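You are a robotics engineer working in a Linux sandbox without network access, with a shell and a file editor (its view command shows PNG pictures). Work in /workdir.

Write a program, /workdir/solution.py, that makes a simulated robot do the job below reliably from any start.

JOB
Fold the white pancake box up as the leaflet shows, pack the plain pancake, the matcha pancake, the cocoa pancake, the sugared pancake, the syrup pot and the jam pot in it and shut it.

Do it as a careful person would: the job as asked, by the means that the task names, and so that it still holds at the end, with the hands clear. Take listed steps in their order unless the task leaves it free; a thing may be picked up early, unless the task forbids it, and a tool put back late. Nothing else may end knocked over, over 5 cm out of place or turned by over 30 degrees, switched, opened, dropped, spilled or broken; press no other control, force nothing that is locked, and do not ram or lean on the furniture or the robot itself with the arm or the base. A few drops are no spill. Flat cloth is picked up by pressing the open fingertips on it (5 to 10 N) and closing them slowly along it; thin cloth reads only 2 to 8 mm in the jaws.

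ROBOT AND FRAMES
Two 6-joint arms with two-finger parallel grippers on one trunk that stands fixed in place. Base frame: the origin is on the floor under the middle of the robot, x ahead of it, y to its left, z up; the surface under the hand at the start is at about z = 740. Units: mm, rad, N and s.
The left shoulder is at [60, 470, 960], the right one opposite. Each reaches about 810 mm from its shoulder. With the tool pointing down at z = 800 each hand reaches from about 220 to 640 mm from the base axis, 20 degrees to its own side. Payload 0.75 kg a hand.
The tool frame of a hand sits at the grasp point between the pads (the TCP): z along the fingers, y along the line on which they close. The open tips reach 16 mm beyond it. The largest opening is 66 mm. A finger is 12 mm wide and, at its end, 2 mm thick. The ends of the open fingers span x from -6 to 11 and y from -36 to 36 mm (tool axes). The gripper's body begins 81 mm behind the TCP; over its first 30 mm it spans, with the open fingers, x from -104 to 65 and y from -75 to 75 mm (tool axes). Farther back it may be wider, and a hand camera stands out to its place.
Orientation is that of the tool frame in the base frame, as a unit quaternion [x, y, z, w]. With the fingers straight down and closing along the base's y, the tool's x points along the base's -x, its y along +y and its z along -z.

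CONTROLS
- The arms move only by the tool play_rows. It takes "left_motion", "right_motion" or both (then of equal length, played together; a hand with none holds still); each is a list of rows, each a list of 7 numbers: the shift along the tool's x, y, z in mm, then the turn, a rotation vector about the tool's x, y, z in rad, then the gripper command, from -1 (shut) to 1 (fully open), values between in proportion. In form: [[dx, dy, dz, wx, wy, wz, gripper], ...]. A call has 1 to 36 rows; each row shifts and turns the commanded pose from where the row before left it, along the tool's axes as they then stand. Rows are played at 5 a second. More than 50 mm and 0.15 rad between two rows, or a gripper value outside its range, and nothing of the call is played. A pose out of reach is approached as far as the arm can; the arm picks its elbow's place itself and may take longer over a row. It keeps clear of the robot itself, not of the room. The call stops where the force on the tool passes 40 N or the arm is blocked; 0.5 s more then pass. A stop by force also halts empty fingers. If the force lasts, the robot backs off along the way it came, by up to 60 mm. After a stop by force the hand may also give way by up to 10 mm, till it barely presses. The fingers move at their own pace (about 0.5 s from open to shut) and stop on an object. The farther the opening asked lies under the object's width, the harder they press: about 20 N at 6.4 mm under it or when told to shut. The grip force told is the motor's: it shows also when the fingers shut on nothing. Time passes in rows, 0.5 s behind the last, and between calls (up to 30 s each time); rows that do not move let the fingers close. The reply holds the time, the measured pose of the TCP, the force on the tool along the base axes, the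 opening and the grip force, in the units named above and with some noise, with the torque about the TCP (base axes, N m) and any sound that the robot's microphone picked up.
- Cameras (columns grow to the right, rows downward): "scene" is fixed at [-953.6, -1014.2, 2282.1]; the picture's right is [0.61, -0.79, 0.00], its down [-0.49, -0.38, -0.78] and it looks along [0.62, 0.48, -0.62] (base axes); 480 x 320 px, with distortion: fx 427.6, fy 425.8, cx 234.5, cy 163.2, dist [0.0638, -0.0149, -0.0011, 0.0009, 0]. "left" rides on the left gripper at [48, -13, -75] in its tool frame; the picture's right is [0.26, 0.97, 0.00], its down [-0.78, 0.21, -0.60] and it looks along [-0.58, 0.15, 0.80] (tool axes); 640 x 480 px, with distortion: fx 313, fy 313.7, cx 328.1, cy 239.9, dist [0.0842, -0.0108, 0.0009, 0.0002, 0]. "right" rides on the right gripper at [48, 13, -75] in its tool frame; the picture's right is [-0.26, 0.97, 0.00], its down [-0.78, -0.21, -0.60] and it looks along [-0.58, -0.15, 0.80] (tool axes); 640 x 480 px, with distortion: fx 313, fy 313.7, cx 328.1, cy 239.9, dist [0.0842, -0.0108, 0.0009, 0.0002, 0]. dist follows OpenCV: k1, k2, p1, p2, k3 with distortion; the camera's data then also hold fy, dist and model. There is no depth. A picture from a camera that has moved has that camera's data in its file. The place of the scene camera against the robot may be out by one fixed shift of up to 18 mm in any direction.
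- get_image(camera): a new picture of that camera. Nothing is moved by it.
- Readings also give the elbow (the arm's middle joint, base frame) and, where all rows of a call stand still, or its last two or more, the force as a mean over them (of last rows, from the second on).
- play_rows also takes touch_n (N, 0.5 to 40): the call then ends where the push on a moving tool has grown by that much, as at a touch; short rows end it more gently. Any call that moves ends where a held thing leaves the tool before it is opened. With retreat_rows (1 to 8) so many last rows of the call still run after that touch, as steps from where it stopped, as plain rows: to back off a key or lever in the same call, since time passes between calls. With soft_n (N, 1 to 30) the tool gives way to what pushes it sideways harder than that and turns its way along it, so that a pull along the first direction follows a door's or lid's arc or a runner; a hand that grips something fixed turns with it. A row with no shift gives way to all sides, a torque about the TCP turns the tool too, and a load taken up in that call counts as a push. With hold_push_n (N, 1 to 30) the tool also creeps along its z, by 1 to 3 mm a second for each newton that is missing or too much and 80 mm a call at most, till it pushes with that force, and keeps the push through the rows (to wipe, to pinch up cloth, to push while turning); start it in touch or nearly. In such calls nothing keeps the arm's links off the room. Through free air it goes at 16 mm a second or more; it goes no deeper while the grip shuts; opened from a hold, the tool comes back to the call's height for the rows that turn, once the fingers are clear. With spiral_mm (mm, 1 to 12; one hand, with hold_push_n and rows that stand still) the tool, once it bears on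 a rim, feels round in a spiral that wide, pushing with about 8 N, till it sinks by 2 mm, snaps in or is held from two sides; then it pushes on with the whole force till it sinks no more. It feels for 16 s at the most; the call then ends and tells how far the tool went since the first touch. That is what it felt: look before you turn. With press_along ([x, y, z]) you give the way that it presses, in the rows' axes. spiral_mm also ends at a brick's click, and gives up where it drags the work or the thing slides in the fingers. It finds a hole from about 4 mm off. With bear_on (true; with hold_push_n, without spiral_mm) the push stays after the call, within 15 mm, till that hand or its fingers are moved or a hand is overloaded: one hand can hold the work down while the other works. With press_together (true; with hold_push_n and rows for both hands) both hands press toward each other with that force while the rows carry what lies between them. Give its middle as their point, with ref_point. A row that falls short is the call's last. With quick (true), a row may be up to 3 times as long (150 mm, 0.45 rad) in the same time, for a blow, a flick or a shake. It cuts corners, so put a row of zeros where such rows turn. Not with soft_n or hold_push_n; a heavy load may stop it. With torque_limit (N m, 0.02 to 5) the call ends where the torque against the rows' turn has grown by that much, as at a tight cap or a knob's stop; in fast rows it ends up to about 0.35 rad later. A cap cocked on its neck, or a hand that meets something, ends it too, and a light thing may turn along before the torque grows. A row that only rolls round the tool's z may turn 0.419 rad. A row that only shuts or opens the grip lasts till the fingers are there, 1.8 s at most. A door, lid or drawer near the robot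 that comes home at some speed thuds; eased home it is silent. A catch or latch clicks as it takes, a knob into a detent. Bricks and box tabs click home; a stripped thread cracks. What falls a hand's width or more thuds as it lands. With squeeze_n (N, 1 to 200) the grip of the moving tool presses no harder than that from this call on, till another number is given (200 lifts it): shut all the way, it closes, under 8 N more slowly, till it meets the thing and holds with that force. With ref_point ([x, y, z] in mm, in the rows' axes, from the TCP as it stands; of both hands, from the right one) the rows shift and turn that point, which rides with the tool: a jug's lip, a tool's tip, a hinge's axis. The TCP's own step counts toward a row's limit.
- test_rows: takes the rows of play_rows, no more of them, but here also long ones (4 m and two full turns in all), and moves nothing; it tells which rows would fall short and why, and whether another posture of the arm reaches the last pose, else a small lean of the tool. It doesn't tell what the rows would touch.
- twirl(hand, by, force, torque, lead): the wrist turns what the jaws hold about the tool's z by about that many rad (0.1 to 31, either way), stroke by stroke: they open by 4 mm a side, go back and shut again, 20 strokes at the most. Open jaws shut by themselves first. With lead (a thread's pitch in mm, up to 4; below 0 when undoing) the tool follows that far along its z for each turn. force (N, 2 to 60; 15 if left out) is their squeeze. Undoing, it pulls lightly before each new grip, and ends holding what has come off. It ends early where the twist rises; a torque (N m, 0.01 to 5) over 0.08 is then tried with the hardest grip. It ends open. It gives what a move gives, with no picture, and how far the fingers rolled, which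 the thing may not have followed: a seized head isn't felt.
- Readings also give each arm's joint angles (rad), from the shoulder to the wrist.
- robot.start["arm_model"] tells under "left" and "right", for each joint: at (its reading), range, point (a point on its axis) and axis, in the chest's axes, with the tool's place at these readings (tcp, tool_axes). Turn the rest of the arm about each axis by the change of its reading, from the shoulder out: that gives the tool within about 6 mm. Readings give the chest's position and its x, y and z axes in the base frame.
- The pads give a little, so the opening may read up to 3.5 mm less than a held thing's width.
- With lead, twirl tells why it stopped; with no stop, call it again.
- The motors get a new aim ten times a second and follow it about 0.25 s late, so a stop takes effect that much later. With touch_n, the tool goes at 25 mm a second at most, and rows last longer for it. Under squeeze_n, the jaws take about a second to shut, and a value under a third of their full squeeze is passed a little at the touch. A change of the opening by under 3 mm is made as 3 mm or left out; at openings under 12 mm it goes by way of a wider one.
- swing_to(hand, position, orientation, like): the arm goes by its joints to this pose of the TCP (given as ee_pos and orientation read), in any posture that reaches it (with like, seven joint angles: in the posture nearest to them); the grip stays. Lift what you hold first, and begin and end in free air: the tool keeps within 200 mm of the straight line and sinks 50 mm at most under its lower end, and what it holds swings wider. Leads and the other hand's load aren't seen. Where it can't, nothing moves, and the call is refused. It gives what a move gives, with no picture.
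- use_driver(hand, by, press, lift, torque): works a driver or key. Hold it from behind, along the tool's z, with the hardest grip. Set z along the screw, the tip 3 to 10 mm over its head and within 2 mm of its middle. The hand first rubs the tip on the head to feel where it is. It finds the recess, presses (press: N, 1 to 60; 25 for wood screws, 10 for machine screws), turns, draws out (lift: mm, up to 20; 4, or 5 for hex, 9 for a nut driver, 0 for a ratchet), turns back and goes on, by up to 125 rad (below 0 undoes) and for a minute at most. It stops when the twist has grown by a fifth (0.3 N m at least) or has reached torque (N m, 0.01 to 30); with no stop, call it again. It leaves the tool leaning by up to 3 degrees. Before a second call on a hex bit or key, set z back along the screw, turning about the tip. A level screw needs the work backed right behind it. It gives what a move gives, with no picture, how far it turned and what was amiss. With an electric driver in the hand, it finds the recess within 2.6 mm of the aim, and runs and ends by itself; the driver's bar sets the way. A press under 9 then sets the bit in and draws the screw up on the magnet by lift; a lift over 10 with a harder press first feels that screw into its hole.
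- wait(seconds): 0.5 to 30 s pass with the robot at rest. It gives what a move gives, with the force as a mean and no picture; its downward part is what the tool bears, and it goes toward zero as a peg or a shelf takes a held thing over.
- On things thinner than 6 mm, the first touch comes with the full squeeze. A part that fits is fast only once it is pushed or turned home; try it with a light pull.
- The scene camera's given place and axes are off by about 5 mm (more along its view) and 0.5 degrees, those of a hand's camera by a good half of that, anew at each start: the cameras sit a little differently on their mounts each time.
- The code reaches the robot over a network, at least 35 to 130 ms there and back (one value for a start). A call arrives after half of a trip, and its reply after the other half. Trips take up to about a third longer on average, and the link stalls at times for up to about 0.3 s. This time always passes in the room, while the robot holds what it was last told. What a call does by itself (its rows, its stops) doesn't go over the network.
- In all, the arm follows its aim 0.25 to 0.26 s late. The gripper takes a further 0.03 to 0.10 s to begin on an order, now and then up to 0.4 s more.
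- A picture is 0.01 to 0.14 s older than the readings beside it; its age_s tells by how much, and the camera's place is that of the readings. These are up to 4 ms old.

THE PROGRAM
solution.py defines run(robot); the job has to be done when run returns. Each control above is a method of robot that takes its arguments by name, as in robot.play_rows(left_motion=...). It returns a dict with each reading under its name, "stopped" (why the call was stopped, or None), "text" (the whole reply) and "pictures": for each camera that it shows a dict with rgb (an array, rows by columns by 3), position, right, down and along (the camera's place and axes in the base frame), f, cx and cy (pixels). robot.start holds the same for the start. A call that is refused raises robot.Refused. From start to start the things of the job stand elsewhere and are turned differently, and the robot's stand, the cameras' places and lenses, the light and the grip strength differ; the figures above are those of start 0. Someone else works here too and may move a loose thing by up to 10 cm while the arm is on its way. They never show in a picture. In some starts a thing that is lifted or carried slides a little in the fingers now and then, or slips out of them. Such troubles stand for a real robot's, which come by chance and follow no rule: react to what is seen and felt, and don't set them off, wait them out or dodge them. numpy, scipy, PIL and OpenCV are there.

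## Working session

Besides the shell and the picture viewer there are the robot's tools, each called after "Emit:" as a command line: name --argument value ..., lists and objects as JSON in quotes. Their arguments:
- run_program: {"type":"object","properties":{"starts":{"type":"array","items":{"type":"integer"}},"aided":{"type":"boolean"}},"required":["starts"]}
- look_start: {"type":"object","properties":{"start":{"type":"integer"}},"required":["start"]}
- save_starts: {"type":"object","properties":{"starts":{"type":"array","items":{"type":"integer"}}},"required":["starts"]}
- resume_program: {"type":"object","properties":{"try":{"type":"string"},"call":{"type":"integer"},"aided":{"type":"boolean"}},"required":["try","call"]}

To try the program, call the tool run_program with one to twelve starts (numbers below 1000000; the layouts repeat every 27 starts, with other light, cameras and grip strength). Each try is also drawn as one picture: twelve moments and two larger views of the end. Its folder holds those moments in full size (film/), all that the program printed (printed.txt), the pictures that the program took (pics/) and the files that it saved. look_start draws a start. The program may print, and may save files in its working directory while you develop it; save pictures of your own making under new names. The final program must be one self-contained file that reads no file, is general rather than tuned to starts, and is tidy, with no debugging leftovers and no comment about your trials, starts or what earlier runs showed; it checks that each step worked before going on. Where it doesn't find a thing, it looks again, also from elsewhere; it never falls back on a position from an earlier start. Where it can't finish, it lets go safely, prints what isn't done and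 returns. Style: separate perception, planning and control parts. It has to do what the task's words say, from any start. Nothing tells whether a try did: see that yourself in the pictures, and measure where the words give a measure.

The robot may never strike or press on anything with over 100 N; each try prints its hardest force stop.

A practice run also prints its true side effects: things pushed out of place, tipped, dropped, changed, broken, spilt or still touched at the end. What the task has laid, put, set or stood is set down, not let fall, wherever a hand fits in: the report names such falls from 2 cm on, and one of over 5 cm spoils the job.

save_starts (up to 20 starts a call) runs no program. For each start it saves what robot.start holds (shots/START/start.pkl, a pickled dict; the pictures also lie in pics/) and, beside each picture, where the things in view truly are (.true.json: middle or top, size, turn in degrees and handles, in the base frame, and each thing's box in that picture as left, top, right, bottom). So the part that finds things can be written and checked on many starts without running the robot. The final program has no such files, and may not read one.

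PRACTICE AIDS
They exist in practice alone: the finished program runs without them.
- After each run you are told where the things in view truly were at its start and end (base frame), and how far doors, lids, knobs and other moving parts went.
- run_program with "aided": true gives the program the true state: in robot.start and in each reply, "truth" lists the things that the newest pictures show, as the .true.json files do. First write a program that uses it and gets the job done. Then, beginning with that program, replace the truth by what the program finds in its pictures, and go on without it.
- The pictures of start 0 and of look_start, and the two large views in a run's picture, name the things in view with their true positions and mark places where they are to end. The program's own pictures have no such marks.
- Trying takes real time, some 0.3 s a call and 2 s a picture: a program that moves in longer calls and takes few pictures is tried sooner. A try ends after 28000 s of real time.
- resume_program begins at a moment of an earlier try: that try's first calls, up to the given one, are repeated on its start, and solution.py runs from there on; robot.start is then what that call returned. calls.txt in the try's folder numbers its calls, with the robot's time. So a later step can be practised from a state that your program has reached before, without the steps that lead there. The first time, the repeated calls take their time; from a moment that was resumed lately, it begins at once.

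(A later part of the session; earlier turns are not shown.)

Emit:
run_program --starts '[28,29,31,33,34,41,43,53]' --aided true

```text
start 28: the program ran to its end; ended at 1154 s after 368 calls; force stops 0; side effects: none; picture: runs/071_start28/film.png
truly, at the start (base frame, mm): white pancake box middle [429.0, -114.0, 741.0], turned 163.0 degrees; plain pancake middle [493.0, 210.0, 756.0], turned -92.0 degrees; white pancake box inside top [428.0, -115.0, 743.0], turned 163.0 degrees; matcha pancake middle [496.0, 296.0, 756.0], turned -12.0 degrees; cocoa pancake middle [403.0, 213.0, 756.0], turned 68.0 degrees; sugared pancake middle [406.0, 299.0, 756.0], turned 148.0 degrees; syrup pot middle [313.0, 216.0, 756.0], turned 88.0 degrees; jam pot middle [316.0, 302.0, 756.0], turned 88.0 degrees; steel tray middle [402.0, 256.0, 746.0], turned 88.0 degrees; white pancake box right front ear middle [337.0, 26.0, 741.0], turned to -0.0 degrees (shut 90.0, open 0.0); white pancake box right side middle [306.0, -76.0, 741.0], turned to 0.0 degrees (shut 90.0, open 0.0); white pancake box right back ear middle [275.0, -179.0, 741.0], turned to 0.0 degrees (shut 90.0, open 0.0); white pancake box front wall middle [460.0, -10.0, 741.0], turned to -0.0 degrees (shut 90.0, open 0.0); white pancake box wall top middle [469.0, 19.0, 741.0], turned to -0.0 degrees (shut 90.0, open 0.0); white pancake box inner wall middle [477.0, 47.0, 741.0], turned to -0.0 degrees (shut 90.0, open 0.0); white pancake box back wall middle [397.0, -217.0, 741.0], turned to -0.0 degrees (shut 90.0, open 0.0)
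truly, at the end (base frame, mm): white pancake box middle [350.0, -14.0, 741.0], turned 179.0 degrees; white pancake box inside top [350.0, -16.0, 743.0], turned 179.0 degrees; steel tray middle [402.0, 256.0, 746.0], turned 88.0 degrees; white pancake box back wall middle [349.0, -97.0, 768.0], turned to 87.6 degrees (shut 90.0, open 0.0); white pancake box lid middle [350.0, -21.0, 795.0], turned to 92.2 degrees (shut 90.0, open 0.0); white pancake box wall top middle [351.0, 64.0, 795.0], turned to 87.6 degrees (shut 90.0, open 0.0); white pancake box left side middle [452.0, -16.0, 768.0], turned to 89.7 degrees (shut 90.0, open 0.0); white pancake box right lid wing middle [252.0, -17.0, 774.0], turned to 88.2 degrees (shut 90.0, open 0.0); white pancake box front wall middle [351.0, 68.0, 768.0], turned to 89.5 degrees (shut 90.0, open 0.0); white pancake box right side middle [248.0, -13.0, 768.0], turned to 89.5 degrees (shut 90.0, open 0.0); white pancake box lid flap middle [351.0, 56.0, 773.0], turned to 87.5 degrees (shut 90.0, open 0.0)
truly, parts that move: white pancake box right front ear turns from 90 (shut) to 0 (open) degrees: -0 at the start, -41 to 148.6 on the way, 89.6 at the end; white pancake box right side turns from 90 (shut) to 0 (open) degrees: 0 at the start, 0 to 149.8 on the way, 89.5 at the end; white pancake box right back ear turns from 90 (shut) to 0 (open) degrees: 0 at the start, -41 to 149.4 on the way, 89.5 at the end; white pancake box front wall turns from 90 (shut) to 0 (open) degrees: -0 at the start, -0 to 90.5 on the way, 89.5 at the end; white pancake box wall top turns from 90 (shut) to 0 (open) degrees: -0 at the start, -0 to 97.8 on the way, 87.6 at the end; white pancake box inner wall turns from 90 (shut) to 0 (open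) degrees: -0 at the start, -0 to 109.3 on the way, 91.6 at the end; white pancake box back wall turns from 90 (shut) to 0 (open) degrees: -0 at the start, -0.2 to 90.5 on the way, 87.6 at the end; white pancake box right lid wing turns from 90 (shut) to 0 (open) degrees: 0 at the start, 0 to 147.7 on the way, 88.2 at the end

start 29: the program ran to its end; ended at 1278 s after 411 calls; force stops 0; side effects: none; picture: runs/071_start29/film.png
truly, at the start (base frame, mm): white pancake box middle [415.0, -110.0, 741.0], turned 165.0 degrees; plain pancake middle [332.0, 227.0, 756.0], turned 145.0 degrees; white pancake box inside top [415.0, -111.0, 743.0], turned 165.0 degrees; matcha pancake middle [402.0, 177.0, 756.0], turned -135.0 degrees; cocoa pancake middle [384.0, 300.0, 756.0], turned -55.0 degrees; sugared pancake middle [454.0, 251.0, 756.0], turned 25.0 degrees; syrup pot middle [436.0, 374.0, 756.0], turned -35.0 degrees; jam pot middle [506.0, 324.0, 756.0], turned -35.0 degrees; white pancake box right front ear middle [320.0, 28.0, 741.0], turned to -0.0 degrees (shut 90.0, open 0.0); white pancake box right side middle [292.0, -76.0, 741.0], turned to 0.0 degrees (shut 90.0, open 0.0); white pancake box front wall middle [444.0, -5.0, 741.0], turned to -0.0 degrees (shut 90.0, open 0.0); white pancake box wall top middle [452.0, 24.0, 741.0], turned to -0.0 degrees (shut 90.0, open 0.0); white pancake box inner wall middle [460.0, 52.0, 741.0], turned to -0.0 degrees (shut 90.0, open 0.0); white pancake box right back ear middle [263.0, -179.0, 741.0], turned to 0.0 degrees (shut 90.0, open 0.0); white pancake box back wall middle [386.0, -214.0, 741.0], turned to -0.0 degrees (shut 90.0, open 0.0); white pancake box left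 front ear middle [567.0, -40.0, 741.0], turned to -0.0 degrees (shut 90.0, open 0.0)
truly, at the end (base frame, mm): white pancake box middle [359.0, -19.0, 741.0], turned -179.0 degrees; white pancake box inside top [359.0, -20.0, 743.0], turned -179.0 degrees; steel tray middle [420.0, 277.0, 746.0], turned -35.0 degrees; white pancake box back wall middle [360.0, -101.0, 768.0], turned to 87.6 degrees (shut 90.0, open 0.0); white pancake box lid middle [359.0, -26.0, 795.0], turned to 91.9 degrees (shut 90.0, open 0.0); white pancake box left lid wing middle [457.0, -21.0, 775.0], turned to 88.0 degrees (shut 90.0, open 0.0); white pancake box left side middle [461.0, -17.0, 768.0], turned to 89.6 degrees (shut 90.0, open 0.0); white pancake box wall top middle [358.0, 60.0, 795.0], turned to 87.7 degrees (shut 90.0, open 0.0); white pancake box right lid wing middle [261.0, -23.0, 775.0], turned to 88.1 degrees (shut 90.0, open 0.0); white pancake box front wall middle [358.0, 63.0, 768.0], turned to 89.5 degrees (shut 90.0, open 0.0); white pancake box right side middle [257.0, -20.0, 768.0], turned to 89.9 degrees (shut 90.0, open 0.0); white pancake box lid flap middle [358.0, 52.0, 774.0], turned to 87.8 degrees (shut 90.0, open 0.0); leaflet middle [707.0, -68.0, 873.0], turned -89.0 degrees
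truly, parts that move: white pancake box right front ear turns from 90 (shut) to 0 (open) degrees: -0 at the start, -42.1 to 148.1 on the way, 89.6 at the end; white pancake box right side turns from 90 (shut) to 0 (open) degrees: 0 at the start, 0 to 150.1 on the way, 89.9 at the end; white pancake box front wall turns from 90 (shut) to 0 (open) degrees: -0 at the start, -0 to 91 on the way, 89.5 at the end; white pancake box wall top turns from 90 (shut) to 0 (open) degrees: -0 at the start, -0 to 96.7 on the way, 87.7 at the end; white pancake box inner wall turns from 90 (shut) to 0 (open) degrees: -0 at the start, -0 to 109.2 on the way, 91.5 at the end; white pancake box right back ear turns from 90 (shut) to 0 (open) degrees: 0 at the start, -42 to 151.7 on the way, 89.5 at the end; white pancake box back wall turns from 90 (shut) to 0 (open) degrees: -0 at the start, -0.3 to 90.5 on the way, 87.6 at the end; white pancake box left front ear turns from 90 (shut) to 0 (open) degrees: -0 at the start, -52.1 to 152 on the way, 89.6 at the end

start 31: the program ran to its end; ended at 547 s after 182 calls; force stops 0; side effects: pancake box is still touched; picture: runs/071_start31/film.png
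truly, at the start (base frame, mm): white pancake box middle [426.0, -184.0, 741.0], turned -177.0 degrees; plain pancake middle [546.0, 158.0, 756.0], turned -90.0 degrees; white pancake box inside top [426.0, -185.0, 743.0], turned -177.0 degrees; matcha pancake middle [546.0, 244.0, 756.0], turned -10.0 degrees; cocoa pancake middle [456.0, 158.0, 756.0], turned 70.0 degrees; sugared pancake middle [456.0, 244.0, 756.0], turned 150.0 degrees; syrup pot middle [366.0, 158.0, 756.0], turned 90.0 degrees; jam pot middle [366.0, 244.0, 756.0], turned 90.0 degrees; steel tray middle [454.0, 201.0, 746.0], turned 90.0 degrees; white pancake box wall top middle [417.0, -46.0, 741.0], turned to -0.0 degrees (shut 90.0, open 0.0); white pancake box inner wall middle [416.0, -16.0, 741.0], turned to -0.0 degrees (shut 90.0, open 0.0); white pancake box right front ear middle [291.0, -84.0, 741.0], turned to -0.0 degrees (shut 90.0, open 0.0); white pancake box front wall middle [419.0, -75.0, 741.0], turned to -0.0 degrees (shut 90.0, open 0.0); white pancake box right side middle [298.0, -191.0, 741.0], turned to 0.0 degrees (shut 90.0, open 0.0); white pancake box left front ear middle [547.0, -69.0, 741.0], turned to -0.0 degrees (shut 90.0, open 0.0); white pancake box left side middle [554.0, -176.0, 741.0], turned to 0.0 degrees (shut 90.0, open 0.0)
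truly, at the end (base frame, mm): white pancake box middle [411.0, -135.0, 741.0], turned -179.0 degrees; plain pancake middle [546.0, 158.0, 756.0], turned -90.0 degrees; white pancake box inside top [411.0, -137.0, 743.0], turned -179.0 degrees; matcha pancake middle [546.0, 244.0, 756.0], turned -10.0 degrees; cocoa pancake middle [456.0, 158.0, 756.0], turned 70.0 degrees; sugared pancake middle [456.0, 244.0, 756.0], turned 150.0 degrees; syrup pot middle [366.0, 158.0, 756.0], turned 90.0 degrees; jam pot middle [366.0, 244.0, 756.0], turned 90.0 degrees; white pancake box left front ear middle [528.0, -29.0, 766.0], turned to -24.7 degrees (shut 90.0, open 0.0); white pancake box back wall middle [412.0, -244.0, 741.0], turned to 0.0 degrees (shut 90.0, open 0.0); white pancake box left back ear middle [489.0, -213.0, 773.0], turned to 90.2 degrees (shut 90.0, open 0.0); white pancake box right back ear middle [333.0, -216.0, 774.0], turned to 87.6 degrees (shut 90.0, open 0.0); white pancake box left side middle [517.0, -134.0, 768.0], turned to 80.3 degrees (shut 90.0, open 0.0); white pancake box front wall middle [410.0, -27.0, 742.0], turned to 0.0 degrees (shut 90.0, open 0.0); white pancake box wall top middle [409.0, 3.0, 742.0], turned to -0.0 degrees (shut 90.0, open 0.0); white pancake box inner wall middle [409.0, 32.0, 742.0], turned to 0.0 degrees (shut 90.0, open 0.0)
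truly, parts that move: white pancake box wall top turns from 90 (shut) to 0 (open) degrees: -0 at the start, -0 to -0 on the way, -0 at the end; white pancake box inner wall turns from 90 (shut) to 0 (open) degrees: -0 at the start, -0 to -0 on the way, 0 at the end; white pancake box right front ear turns from 90 (shut) to 0 (open) degrees: -0 at the start, -35 to -0 on the way, -16.7 at the end; white pancake box front wall turns from 90 (shut) to 0 (open) degrees: -0 at the start, -0 to -0 on the way, 0 at the end; white pancake box right side turns from 90 (shut) to 0 (open) degrees: 0 at the start, 0 to 148.4 on the way, 76.3 at the end; white pancake box left front ear turns from 90 (shut) to 0 (open) degrees: -0 at the start, -47.7 to -0 on the way, -24.7 at the end; white pancake box left side turns from 90 (shut) to 0 (open) degrees: 0 at the start, 0 to 151.6 on the way, 80.3 at the end; white pancake box right back ear turns from 90 (shut) to 0 (open) degrees: 0 at the start, -34.9 to 149.3 on the way, 87.6 at the end

start 33: the program ran to its end; ended at 1185 s after 377 calls; force stops 0; side effects: none; picture: runs/071_start33/film.png
truly, at the start (base frame, mm): white pancake box middle [363.0, -101.0, 741.0], turned 178.0 degrees; plain pancake middle [502.0, 243.0, 756.0], turned -121.0 degrees; white pancake box inside top [363.0, -103.0, 743.0], turned 178.0 degrees; matcha pancake middle [546.0, 317.0, 756.0], turned -41.0 degrees; cocoa pancake middle [424.0, 289.0, 756.0], turned 39.0 degrees; sugared pancake middle [469.0, 363.0, 756.0], turned 119.0 degrees; syrup pot middle [347.0, 335.0, 756.0], turned 59.0 degrees; jam pot middle [391.0, 409.0, 756.0], turned 59.0 degrees; white pancake box right front ear middle [239.0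, 11.0, 741.0], turned to -0.0 degrees (shut 90.0, open 0.0); white pancake box wall top middle [368.0, 37.0, 741.0], turned to -0.0 degrees (shut 90.0, open 0.0); white pancake box front wall middle [367.0, 7.0, 741.0], turned to -0.0 degrees (shut 90.0, open 0.0); white pancake box inner wall middle [369.0, 67.0, 741.0], turned to -0.0 degrees (shut 90.0, open 0.0); white pancake box right side middle [235.0, -97.0, 741.0], turned to 0.0 degrees (shut 90.0, open 0.0); white pancake box left front ear middle [495.0, 3.0, 741.0], turned to -0.0 degrees (shut 90.0, open 0.0); white pancake box right back ear middle [232.0, -204.0, 741.0], turned to 0.0 degrees (shut 90.0, open 0.0); white pancake box left side middle [491.0, -105.0, 741.0], turned to 0.0 degrees (shut 90.0, open 0.0)
truly, at the end (base frame, mm): white pancake box middle [355.0, -9.0, 741.0], turned -180.0 degrees; steel tray middle [445.0, 327.0, 746.0], turned 59.0 degrees; white pancake box back wall middle [355.0, -92.0, 768.0], turned to 86.7 degrees (shut 90.0, open 0.0); white pancake box lid middle [355.0, -18.0, 809.0], turned to 82.3 degrees (shut 90.0, open 0.0); white pancake box wall top middle [355.0, 69.0, 795.0], turned to 84.9 degrees (shut 90.0, open 0.0); white pancake box right lid wing middle [257.0, -11.0, 790.0], turned to 87.8 degrees (shut 90.0, open 0.0); white pancake box lid flap middle [355.0, 60.0, 802.0], turned to 92.8 degrees (shut 90.0, open 0.0); white pancake box left side middle [456.0, -9.0, 768.0], turned to 89.4 degrees (shut 90.0, open 0.0); white pancake box front wall middle [355.0, 73.0, 768.0], turned to 89.5 degrees (shut 90.0, open 0.0); white pancake box right side middle [253.0, -9.0, 768.0], turned to 89.5 degrees (shut 90.0, open 0.0)
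truly, parts that move: white pancake box right front ear turns from 90 (shut) to 0 (open) degrees: -0 at the start, -33.2 to 146.4 on the way, 89.6 at the end; white pancake box wall top turns from 90 (shut) to 0 (open) degrees: -0 at the start, -0 to 91.8 on the way, 84.9 at the end; white pancake box front wall turns from 90 (shut) to 0 (open) degrees: -0 at the start, -0 to 90.7 on the way, 89.5 at the end; white pancake box inner wall turns from 90 (shut) to 0 (open) degrees: -0 at the start, -0 to 109.5 on the way, 94.3 at the end; white pancake box right side turns from 90 (shut) to 0 (open) degrees: 0 at the start, 0 to 148 on the way, 89.5 at the end; white pancake box left front ear turns from 90 (shut) to 0 (open) degrees: -0 at the start, -31.2 to 148.9 on the way, 89.6 at the end; white pancake box right back ear turns from 90 (shut) to 0 (open) degrees: 0 at the start, -33.1 to 149.8 on the way, 89.4 at the end; white pancake box left side turns from 90 (shut) to 0 (open) degrees: 0 at the start, 0 to 147.6 on the way, 89.4 at the end

start 34: the program ran to its end; ended at 1213 s after 392 calls; force stops 0; side effects: none; picture: runs/071_start34/film.png
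truly, at the start (base frame, mm): white pancake box middle [350.0, -173.0, 741.0], turned -164.0 degrees; plain pancake middle [490.0, 192.0, 756.0], turned -134.0 degrees; white pancake box inside top [350.0, -175.0, 743.0], turned -164.0 degrees; matcha pancake middle [549.0, 255.0, 756.0], turned -54.0 degrees; cocoa pancake middle [425.0, 254.0, 756.0], turned 26.0 degrees; sugared pancake middle [484.0, 317.0, 756.0], turned 106.0 degrees; syrup pot middle [360.0, 317.0, 756.0], turned 46.0 degrees; jam pot middle [419.0, 379.0, 756.0], turned 46.0 degrees; white pancake box wall top middle [311.0, -40.0, 741.0], turned to -0.0 degrees (shut 90.0, open 0.0); white pancake box front wall middle [319.0, -69.0, 741.0], turned to -0.0 degrees (shut 90.0, open 0.0); white pancake box inner wall middle [302.0, -12.0, 741.0], turned to -0.0 degrees (shut 90.0, open 0.0); white pancake box left front ear middle [442.0, -34.0, 741.0], turned to -0.0 degrees (shut 90.0, open 0.0); steel tray middle [453.0, 287.0, 746.0], turned 46.0 degrees; white pancake box left side middle [473.0, -137.0, 741.0], turned to 0.0 degrees (shut 90.0, open 0.0); white pancake box right side middle [227.0, -209.0, 741.0], turned to 0.0 degrees (shut 90.0, open 0.0); white pancake box back wall middle [380.0, -277.0, 741.0], turned to -0.0 degrees (shut 90.0, open 0.0)
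truly, at the end (base frame, mm): white pancake box middle [352.0, -12.0, 741.0], turned -178.0 degrees; white pancake box inside top [352.0, -13.0, 743.0], turned -178.0 degrees; steel tray middle [453.0, 287.0, 746.0], turned 46.0 degrees; white pancake box back wall middle [355.0, -94.0, 768.0], turned to 87.6 degrees (shut 90.0, open 0.0); white pancake box lid middle [353.0, -19.0, 795.0], turned to 92.2 degrees (shut 90.0, open 0.0); white pancake box wall top middle [349.0, 67.0, 795.0], turned to 87.1 degrees (shut 90.0, open 0.0); white pancake box left side middle [454.0, -8.0, 768.0], turned to 89.8 degrees (shut 90.0, open 0.0); white pancake box right lid wing middle [255.0, -19.0, 774.0], turned to 88.0 degrees (shut 90.0, open 0.0); white pancake box front wall middle [349.0, 70.0, 768.0], turned to 89.5 degrees (shut 90.0, open 0.0); white pancake box right side middle [251.0, -15.0, 768.0], turned to 89.5 degrees (shut 90.0, open 0.0); white pancake box inner wall middle [350.0, 63.0, 769.0], turned to 92.2 degrees (shut 90.0, open 0.0); white pancake box lid flap middle [350.0, 59.0, 773.0], turned to 87.5 degrees (shut 90.0, open 0.0); leaflet middle [738.0, -129.0, 873.0], turned -97.0 degrees
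truly, parts that move: white pancake box wall top turns from 90 (shut) to 0 (open) degrees: -0 at the start, -0 to 96.1 on the way, 87.1 at the end; white pancake box front wall turns from 90 (shut) to 0 (open) degrees: -0 at the start, -0 to 91.6 on the way, 89.5 at the end; white pancake box inner wall turns from 90 (shut) to 0 (open) degrees: -0 at the start, -0 to 109.2 on the way, 92.2 at the end; white pancake box left front ear turns from 90 (shut) to 0 (open) degrees: -0 at the start, -28.4 to 149.8 on the way, 89.6 at the end; white pancake box left side turns from 90 (shut) to 0 (open) degrees: 0 at the start, 0 to 147 on the way, 89.8 at the end; white pancake box right side turns from 90 (shut) to 0 (open) degrees: 0 at the start, 0 to 150.5 on the way, 89.5 at the end; white pancake box back wall turns from 90 (shut) to 0 (open) degrees: -0 at the start, -0.2 to 90.5 on the way, 87.6 at the end; white pancake box right front ear turns from 90 (shut) to 0 (open) degrees: -0 at the start, -43.7 to 147.4 on the way, 89.6 at the end

start 41: the program ran to its end; ended at 1320 s after 417 calls; force stops 0; side effects: none; picture: runs/071_start41/film.png
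truly, at the start (base frame, mm): white pancake box middle [434.0, -145.0, 741.0], turned -147.0 degrees; plain pancake middle [494.0, 310.0, 756.0], turned -21.0 degrees; white pancake box inside top [435.0, -146.0, 743.0], turned -147.0 degrees; matcha pancake middle [414.0, 341.0, 756.0], turned 58.0 degrees; cocoa pancake middle [461.0, 226.0, 756.0], turned 139.0 degrees; sugared pancake middle [381.0, 258.0, 756.0], turned -141.0 degrees; syrup pot middle [428.0, 142.0, 756.0], turned 159.0 degrees; jam pot middle [348.0, 174.0, 756.0], turned 159.0 degrees; white pancake box inner wall middle [342.0, -5.0, 741.0], turned to -0.0 degrees (shut 90.0, open 0.0); white pancake box wall top middle [358.0, -29.0, 741.0], turned to -0.0 degrees (shut 90.0, open 0.0); white pancake box front wall middle [375.0, -54.0, 741.0], turned to -0.0 degrees (shut 90.0, open 0.0); white pancake box right front ear middle [268.0, -126.0, 741.0], turned to -0.0 degrees (shut 90.0, open 0.0); steel tray middle [420.0, 240.0, 746.0], turned 159.0 degrees; white pancake box left front ear middle [482.0, 16.0, 741.0], turned to -0.0 degrees (shut 90.0, open 0.0); white pancake box right side middle [327.0, -215.0, 741.0], turned to 0.0 degrees (shut 90.0, open 0.0); white pancake box left side middle [541.0, -74.0, 741.0], turned to 0.0 degrees (shut 90.0, open 0.0)
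truly, at the end (base frame, mm): white pancake box middle [360.0, -27.0, 741.0], turned 177.0 degrees; white pancake box inside top [360.0, -29.0, 743.0], turned 177.0 degrees; steel tray middle [420.0, 240.0, 746.0], turned 159.0 degrees; white pancake box back wall middle [356.0, -109.0, 768.0], turned to 88.9 degrees (shut 90.0, open 0.0); white pancake box lid middle [359.0, -33.0, 791.0], turned to 93.5 degrees (shut 90.0, open 0.0); white pancake box left side middle [461.0, -32.0, 768.0], turned to 89.7 degrees (shut 90.0, open 0.0); white pancake box wall top middle [363.0, 51.0, 795.0], turned to 86.8 degrees (shut 90.0, open 0.0); white pancake box right lid wing middle [262.0, -26.0, 771.0], turned to 88.1 degrees (shut 90.0, open 0.0); white pancake box front wall middle [363.0, 55.0, 768.0], turned to 89.5 degrees (shut 90.0, open 0.0); white pancake box right side middle [258.0, -23.0, 768.0], turned to 89.8 degrees (shut 90.0, open 0.0); white pancake box inner wall middle [363.0, 48.0, 769.0], turned to 92.5 degrees (shut 90.0, open 0.0)
truly, parts that move: white pancake box inner wall turns from 90 (shut) to 0 (open) degrees: -0 at the start, -0 to 109.3 on the way, 92.5 at the end; white pancake box wall top turns from 90 (shut) to 0 (open) degrees: -0 at the start, -0 to 93.4 on the way, 86.8 at the end; white pancake box front wall turns from 90 (shut) to 0 (open) degrees: -0 at the start, -0 to 91.3 on the way, 89.5 at the end; white pancake box right front ear turns from 90 (shut) to 0 (open) degrees: -0 at the start, -41.8 to 149.4 on the way, 89.6 at the end; white pancake box left front ear turns from 90 (shut) to 0 (open) degrees: -0 at the start, -27.9 to 151.7 on the way, 89.6 at the end; white pancake box right side turns from 90 (shut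) to 0 (open) degrees: 0 at the start, 0 to 150 on the way, 89.8 at the end; white pancake box left side turns from 90 (shut) to 0 (open) degrees: 0 at the start, 0 to 146.8 on the way, 89.7 at the end; white pancake box right back ear turns from 90 (shut) to 0 (open) degrees: 0 at the start, -41.7 to 150.3 on the way, 89.6 at the end

start 43: the program ran to its end; ended at 1228 s after 405 calls; force stops 0; side effects: none; picture: runs/071_start43/film.png
truly, at the start (base frame, mm): white pancake box middle [341.0, -123.0, 741.0], turned 167.0 degrees; plain pancake middle [402.0, 417.0, 756.0], turned 18.0 degrees; white pancake box inside top [341.0, -125.0, 743.0], turned 167.0 degrees; matcha pancake middle [320.0, 391.0, 756.0], turned 98.0 degrees; cocoa pancake middle [429.0, 331.0, 756.0], turned 178.0 degrees; sugared pancake middle [347.0, 305.0, 756.0], turned -102.0 degrees; syrup pot middle [457.0, 245.0, 756.0], turned -162.0 degrees; jam pot middle [375.0, 219.0, 756.0], turned -162.0 degrees; white pancake box right front ear middle [240.0, 10.0, 741.0], turned to -0.0 degrees (shut 90.0, open 0.0); white pancake box wall top middle [372.0, 11.0, 741.0], turned to -0.0 degrees (shut 90.0, open 0.0); white pancake box front wall middle [365.0, -18.0, 741.0], turned to -0.0 degrees (shut 90.0, open 0.0); white pancake box inner wall middle [378.0, 40.0, 741.0], turned to -0.0 degrees (shut 90.0, open 0.0); white pancake box right side middle [216.0, -95.0, 741.0], turned to 0.0 degrees (shut 90.0, open 0.0); white pancake box left front ear middle [490.0, -47.0, 741.0], turned to -0.0 degrees (shut 90.0, open 0.0); steel tray middle [389.0, 316.0, 746.0], turned -162.0 degrees; white pancake box right back ear middle [192.0, -199.0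, 741.0], turned to 0.0 degrees (shut 90.0, open 0.0)
truly, at the end (base frame, mm): white pancake box middle [365.0, -16.0, 741.0], turned -180.0 degrees; white pancake box inside top [365.0, -18.0, 743.0], turned -180.0 degrees; steel tray middle [389.0, 316.0, 746.0], turned -162.0 degrees; white pancake box back wall middle [365.0, -99.0, 768.0], turned to 87.6 degrees (shut 90.0, open 0.0); white pancake box lid middle [365.0, -23.0, 794.0], turned to 92.7 degrees (shut 90.0, open 0.0); white pancake box wall top middle [365.0, 63.0, 795.0], turned to 85.5 degrees (shut 90.0, open 0.0); white pancake box left side middle [467.0, -16.0, 768.0], turned to 89.8 degrees (shut 90.0, open 0.0); white pancake box right lid wing middle [268.0, -20.0, 774.0], turned to 88.5 degrees (shut 90.0, open 0.0); white pancake box front wall middle [365.0, 66.0, 768.0], turned to 89.5 degrees (shut 90.0, open 0.0); white pancake box right side middle [263.0, -16.0, 768.0], turned to 89.7 degrees (shut 90.0, open 0.0); white pancake box inner wall middle [365.0, 59.0, 769.0], turned to 93.7 degrees (shut 90.0, open 0.0); white pancake box lid flap middle [365.0, 54.0, 772.0], turned to 87.1 degrees (shut 90.0, open 0.0); leaflet middle [714.0, -43.0, 873.0], turned -96.0 degrees
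truly, parts that move: white pancake box right front ear turns from 90 (shut) to 0 (open) degrees: -0 at the start, -36.8 to 148.7 on the way, 89.6 at the end; white pancake box wall top turns from 90 (shut) to 0 (open) degrees: -0 at the start, -0 to 92.4 on the way, 85.5 at the end; white pancake box front wall turns from 90 (shut) to 0 (open) degrees: -0 at the start, -0 to 90.8 on the way, 89.5 at the end; white pancake box inner wall turns from 90 (shut) to 0 (open) degrees: -0 at the start, -0 to 109.6 on the way, 93.7 at the end; white pancake box right side turns from 90 (shut) to 0 (open) degrees: 0 at the start, 0 to 148.8 on the way, 89.7 at the end; white pancake box left front ear turns from 90 (shut) to 0 (open) degrees: -0 at the start, -28.2 to 149.2 on the way, 89.6 at the end; white pancake box right back ear turns from 90 (shut) to 0 (open) degrees: 0 at the start, -36.8 to 150.4 on the way, 89.5 at the end; white pancake box back wall turns from 90 (shut) to 0 (open) degrees: -0 at the start, -0.4 to 90.5 on the way, 87.6 at the end

start 53: the program ran to its end; ended at 1320 s after 421 calls; force stops 0; side effects: none; picture: runs/071_start53/film.png
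truly, at the start (base frame, mm): white pancake box middle [421.0, -189.0, 741.0], turned 142.0 degrees; plain pancake middle [335.0, 313.0, 756.0], turned 77.0 degrees; white pancake box inside top [420.0, -191.0, 743.0], turned 142.0 degrees; matcha pancake middle [316.0, 229.0, 756.0], turned 157.0 degrees; cocoa pancake middle [422.0, 293.0, 756.0], turned -123.0 degrees; sugared pancake middle [403.0, 209.0, 756.0], turned -43.0 degrees; syrup pot middle [510.0, 273.0, 756.0], turned -103.0 degrees; jam pot middle [491.0, 189.0, 756.0], turned -103.0 degrees; white pancake box right side middle [319.0, -111.0, 741.0], turned to 0.0 degrees (shut 90.0, open 0.0); white pancake box right front ear middle [385.0, -26.0, 741.0], turned to -0.0 degrees (shut 90.0, open 0.0); white pancake box right back ear middle [254.0, -196.0, 741.0], turned to 0.0 degrees (shut 90.0, open 0.0); white pancake box front wall middle [487.0, -103.0, 741.0], turned to -0.0 degrees (shut 90.0, open 0.0); white pancake box wall top middle [505.0, -80.0, 741.0], turned to -0.0 degrees (shut 90.0, open 0.0); white pancake box inner wall middle [523.0, -56.0, 741.0], turned to -0.0 degrees (shut 90.0, open 0.0); white pancake box back wall middle [355.0, -275.0, 741.0], turned to -0.0 degrees (shut 90.0, open 0.0); steel tray middle [415.0, 250.0, 746.0], turned -103.0 degrees
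truly, at the end (base frame, mm): white pancake box middle [346.0, -12.0, 741.0], turned -179.0 degrees; white pancake box inside top [346.0, -14.0, 743.0], turned -179.0 degrees; steel tray middle [415.0, 250.0, 746.0], turned -103.0 degrees; white pancake box back wall middle [347.0, -95.0, 768.0], turned to 87.6 degrees (shut 90.0, open 0.0); white pancake box lid middle [346.0, -19.0, 795.0], turned to 91.9 degrees (shut 90.0, open 0.0); white pancake box wall top middle [345.0, 66.0, 795.0], turned to 85.8 degrees (shut 90.0, open 0.0); white pancake box left side middle [448.0, -11.0, 768.0], turned to 89.8 degrees (shut 90.0, open 0.0); white pancake box right lid wing middle [249.0, -17.0, 775.0], turned to 88.4 degrees (shut 90.0, open 0.0); white pancake box front wall middle [345.0, 70.0, 768.0], turned to 89.5 degrees (shut 90.0, open 0.0); white pancake box right side middle [245.0, -13.0, 768.0], turned to 89.6 degrees (shut 90.0, open 0.0); white pancake box lid flap middle [346.0, 58.0, 774.0], turned to 87.7 degrees (shut 90.0, open 0.0)
truly, parts that move: white pancake box right side turns from 90 (shut) to 0 (open) degrees: 0 at the start, 0 to 149.7 on the way, 89.6 at the end; white pancake box right front ear turns from 90 (shut) to 0 (open) degrees: -0 at the start, -40.3 to 150 on the way, 89.6 at the end; white pancake box right back ear turns from 90 (shut) to 0 (open) degrees: 0 at the start, -40.3 to 150 on the way, 89.5 at the end; white pancake box front wall turns from 90 (shut) to 0 (open) degrees: -0 at the start, -0 to 90.6 on the way, 89.5 at the end; white pancake box wall top turns from 90 (shut) to 0 (open) degrees: -0 at the start, -0 to 97.7 on the way, 85.8 at the end; white pancake box inner wall turns from 90 (shut) to 0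 (open) degrees: -0 at the start, -0 to 109.5 on the way, 93.4 at the end; white pancake box back wall turns from 90 (shut) to 0 (open) degrees: -0 at the start, -0.2 to 90.5 on the way, 87.6 at the end; white pancake box left lid wing turns from 90 (shut) to 0 (open) degrees: 0 at the start, 0 to 144.3 on the way, 88 at the end
```

```bash
cd /workdir; dev/lg 8 'calib|odd' | cut -c1-190
```

```text
== 071_start28
 drag (435 -114 -17) > (435 -135 0) 1
 drag (472 -139 -8) > (392 -135 0) 2
   ! 595 heard: click, click
 packed pla(-50 27 15) mat(54 29 15) coc(56 -33 15) sug(-53 -34 15) syr(1 26 15) jam(3 -32 15)
ALL DONE
fs 154>87, ns 154>89, fbe 152>90, nbe 152>88, ffe 152>89, nfe 152>88, front 92>33, back 88>44, nw 152>87, fw 152>86, flap 108>56
lay_out/67 far_side/85 near_side/104 back_ears/124 front_ears/153 front/204 back/222 lid/247 pack/346 shut/365
== 071_start29
 drag (417 -109 -15) > (417 -135 0) 1
 drag (450 -137 -6) > (392 -135 0) 2
   ! 668 heard: click, click
 packed pla(55 23 15) mat(-52 -32 15) coc(-53 28 15) sug(50 -33 15) syr(-3 -29 15) jam(-2 28 15)
ALL DONE
fs 154>86 157>91, ns 154>89, fbe 152>90, nbe 152>90, ffe 152>91, nfe 152>88, front 92>34, back 88>44, nw 152>87, fw 152>86, flap 108>55
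lay_out/67 far_side/91 near_side/119 back_ears/139 front_ears/166 front/218 back/236 lid/261 pack/389 shut/408
== 071_start31
 drag (431 -184 3) > (392 -135 0) 2
   ~ bend_ear:231 left j2 88 j3 11 j4 39 j5 66..81 j6 62
   ! 448 left hand out of reach: row 11 (row 11: joint 2 at its end (1 is at the shoulder); short by 10.0 mm and 0.0 rad)
SETBACK 449 a pose is out of reach ['fold_front_ears:245', 'crease:97', 'bend_ear:231', 'reach:36'] (417 -133 1) ns 76 nbe 88 fs 81 ffe -25 fbe 90
   ~ retreat:111 left j2 82 j3 14 j4 40 j5 67..68 j6 65
   ~ bend_ear:231 left j2 88 j3 11 j4 39 j5 66..80 j6 62
   ! 481 left hand out of reach: row 12 (row 12: joint 2 at its end (1 is at the shoulder); short by 16.0 mm and 0.017 rad)
SETBACK 482 a pose is out of reach ['fold_front_ears:245', 'crease:97', 'bend_ear:231', 'reach:36'] (416 -133 1) ns 76 nbe 88 fs 81 ffe -25 fbe 90
   ~ retreat:111 left j2 82 j3 16 j4 40 j5 66..67 j6 65
   ~ bend_ear:231 left j2 88 j3 11 j4 39 j5 66..80 j6 62
   ! 514 left hand out of reach: row 11 (row 11: joint 2 at its end (1 is at the shoulder); short by 10.0 mm and 0.0 rad)
SETBACK 514 a pose is out of reach ['fold_front_ears:245', 'crease:97', 'bend_ear:231', 'reach:36'] (414 -134 1) ns 76 nbe 88 fs 81 ffe -25 fbe 90
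   ~ retreat:111 left j2 82 j3 16 j4 40 j5 66..67 j6 65
   ~ bend_ear:231 left j2 86 j3 14 j4 39 j5 64..80 j6 63
   ! 546 left hand out of reach: row 12 (row 12: joint 2 at its end (1 is at the shoulder); short by 7.0 mm and 0.0 rad)
GIVEUP a pose is out of reach
fs 154>87 157>90, ns 154>87, fbe 152>90, nbe 152>88, ffe, ffe, ffe, ffe
lay_out/61 far_side/85 near_side/111 back_ears/131
== 071_start33
   ! 579 heard: click, click
 packed pla(55 25 15) mat(-55 29 15) coc(-54 -31 15) sug(54 -33 15) syr(-2 -29 15) jam(0 26 15)
ALL DONE
fs 154>87, ns 154>88, fbe 152>89, nbe 152>88, ffe 152>88, nfe 152>87, front 92>33, back 88>44, nw 152>87, fw 152>85, flap 108>55
lay_out/53 far_side/71 near_side/98 back_ears/118 front_ears/146 front/197 back/215 lid/240 pack/355 shut/374
== 071_start34
 drag (351 -175 16) > (351 -175 0) 1
   ! 590 heard: click, click
 packed pla(55 29 15) mat(-55 -32 15) coc(56 -31 15) sug(-49 30 15) syr(0 -29 15) jam(1 28 15)
ALL DONE
fs 154>87, ns 154>89, fbe 152>90, nbe 152>89, ffe 152>89, nfe 152>88, front 92>34, back 88>44, nw 152>87, fw 152>85, flap 108>55
lay_out/59 far_side/77 near_side/103 back_ears/123 front_ears/152 front/204 back/222 lid/247 pack/370 shut/389
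== 071_start41
 drag (441 -138 34) > (441 -138 0) 1
 drag (372 -133 15) > (372 -135 0) 1
 drag (325 -140 9) > (392 -135 0) 2
   ! 646 heard: click, click
 packed pla(-55 -33 15) mat(-54 27 15) coc(53 -31 15) sug(46 27 15) syr(-6 24 15) jam(-1 -30 15)
SETBACK 1230 the lid does not stay shut ['shut:465'] (361 -32 -2) top 87 back 88 lid 93 nbe 90 fs 90 fbe 90 fw 88
ALL DONE
fs 154>87, ns 154>89, fbe 152>90, nbe 152>89, ffe 152>90, nfe 152>89, front 92>34, back 88>45, nw 152>87, fw 152>86, flap 108>55
lay_out/73 far_side/91 near_side/118 back_ears/138 front_ears/167 front/218 back/236 lid/261 pack/373 shut/414
== 071_start43
 drag (338 -123 -13) > (338 -135 0) 1
 drag (395 -140 -11) > (395 -140 0) 1
 drag (446 -145 -10) > (392 -135 0) 2
   ! 632 heard: click, click
 packed pla(53 25 15) mat(-53 26 15) coc(51 -32 15) sug(-55 -34 15) syr(-1 26 15) jam(-1 -33 15)
ALL DONE
fs 154>87, ns 154>88, fbe 152>90, nbe 152>89, ffe 152>89, nfe 152>89, front 92>33, back 88>44, nw 152>87, fw 152>85, flap 108>56
lay_out/73 far_side/91 near_side/119 back_ears/139 front_ears/168 front/220 back/238 lid/263 pack/383 shut/402
== 071_start53
 drag (427 -191 -38) > (427 -191 0) 1
 drag (500 -193 -21) > (500 -193 0) 1
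 drag (519 -194 -1) > (392 -135 0) 2
 drag (419 -143 -5) > (392 -135 0) 2
   ! 722 heard: click, click
 packed pla(-54 28 15) mat(52 28 15) coc(54 -32 15) sug(-52 -28 15) syr(2 28 15) jam(0 -31 15)
ALL DONE
fs 154>3 154>87, ns 154>89, fbe 152>90, nbe 152>89, ffe 152>91, nfe 152>89, front 92>33, back 88>45, nw 152>85, fw 152>85, flap 108>55
lay_out/81 far_side/109 near_side/137 back_ears/157 front_ears/186 front/239 back/257 lid/282 pack/399 shut/418
```

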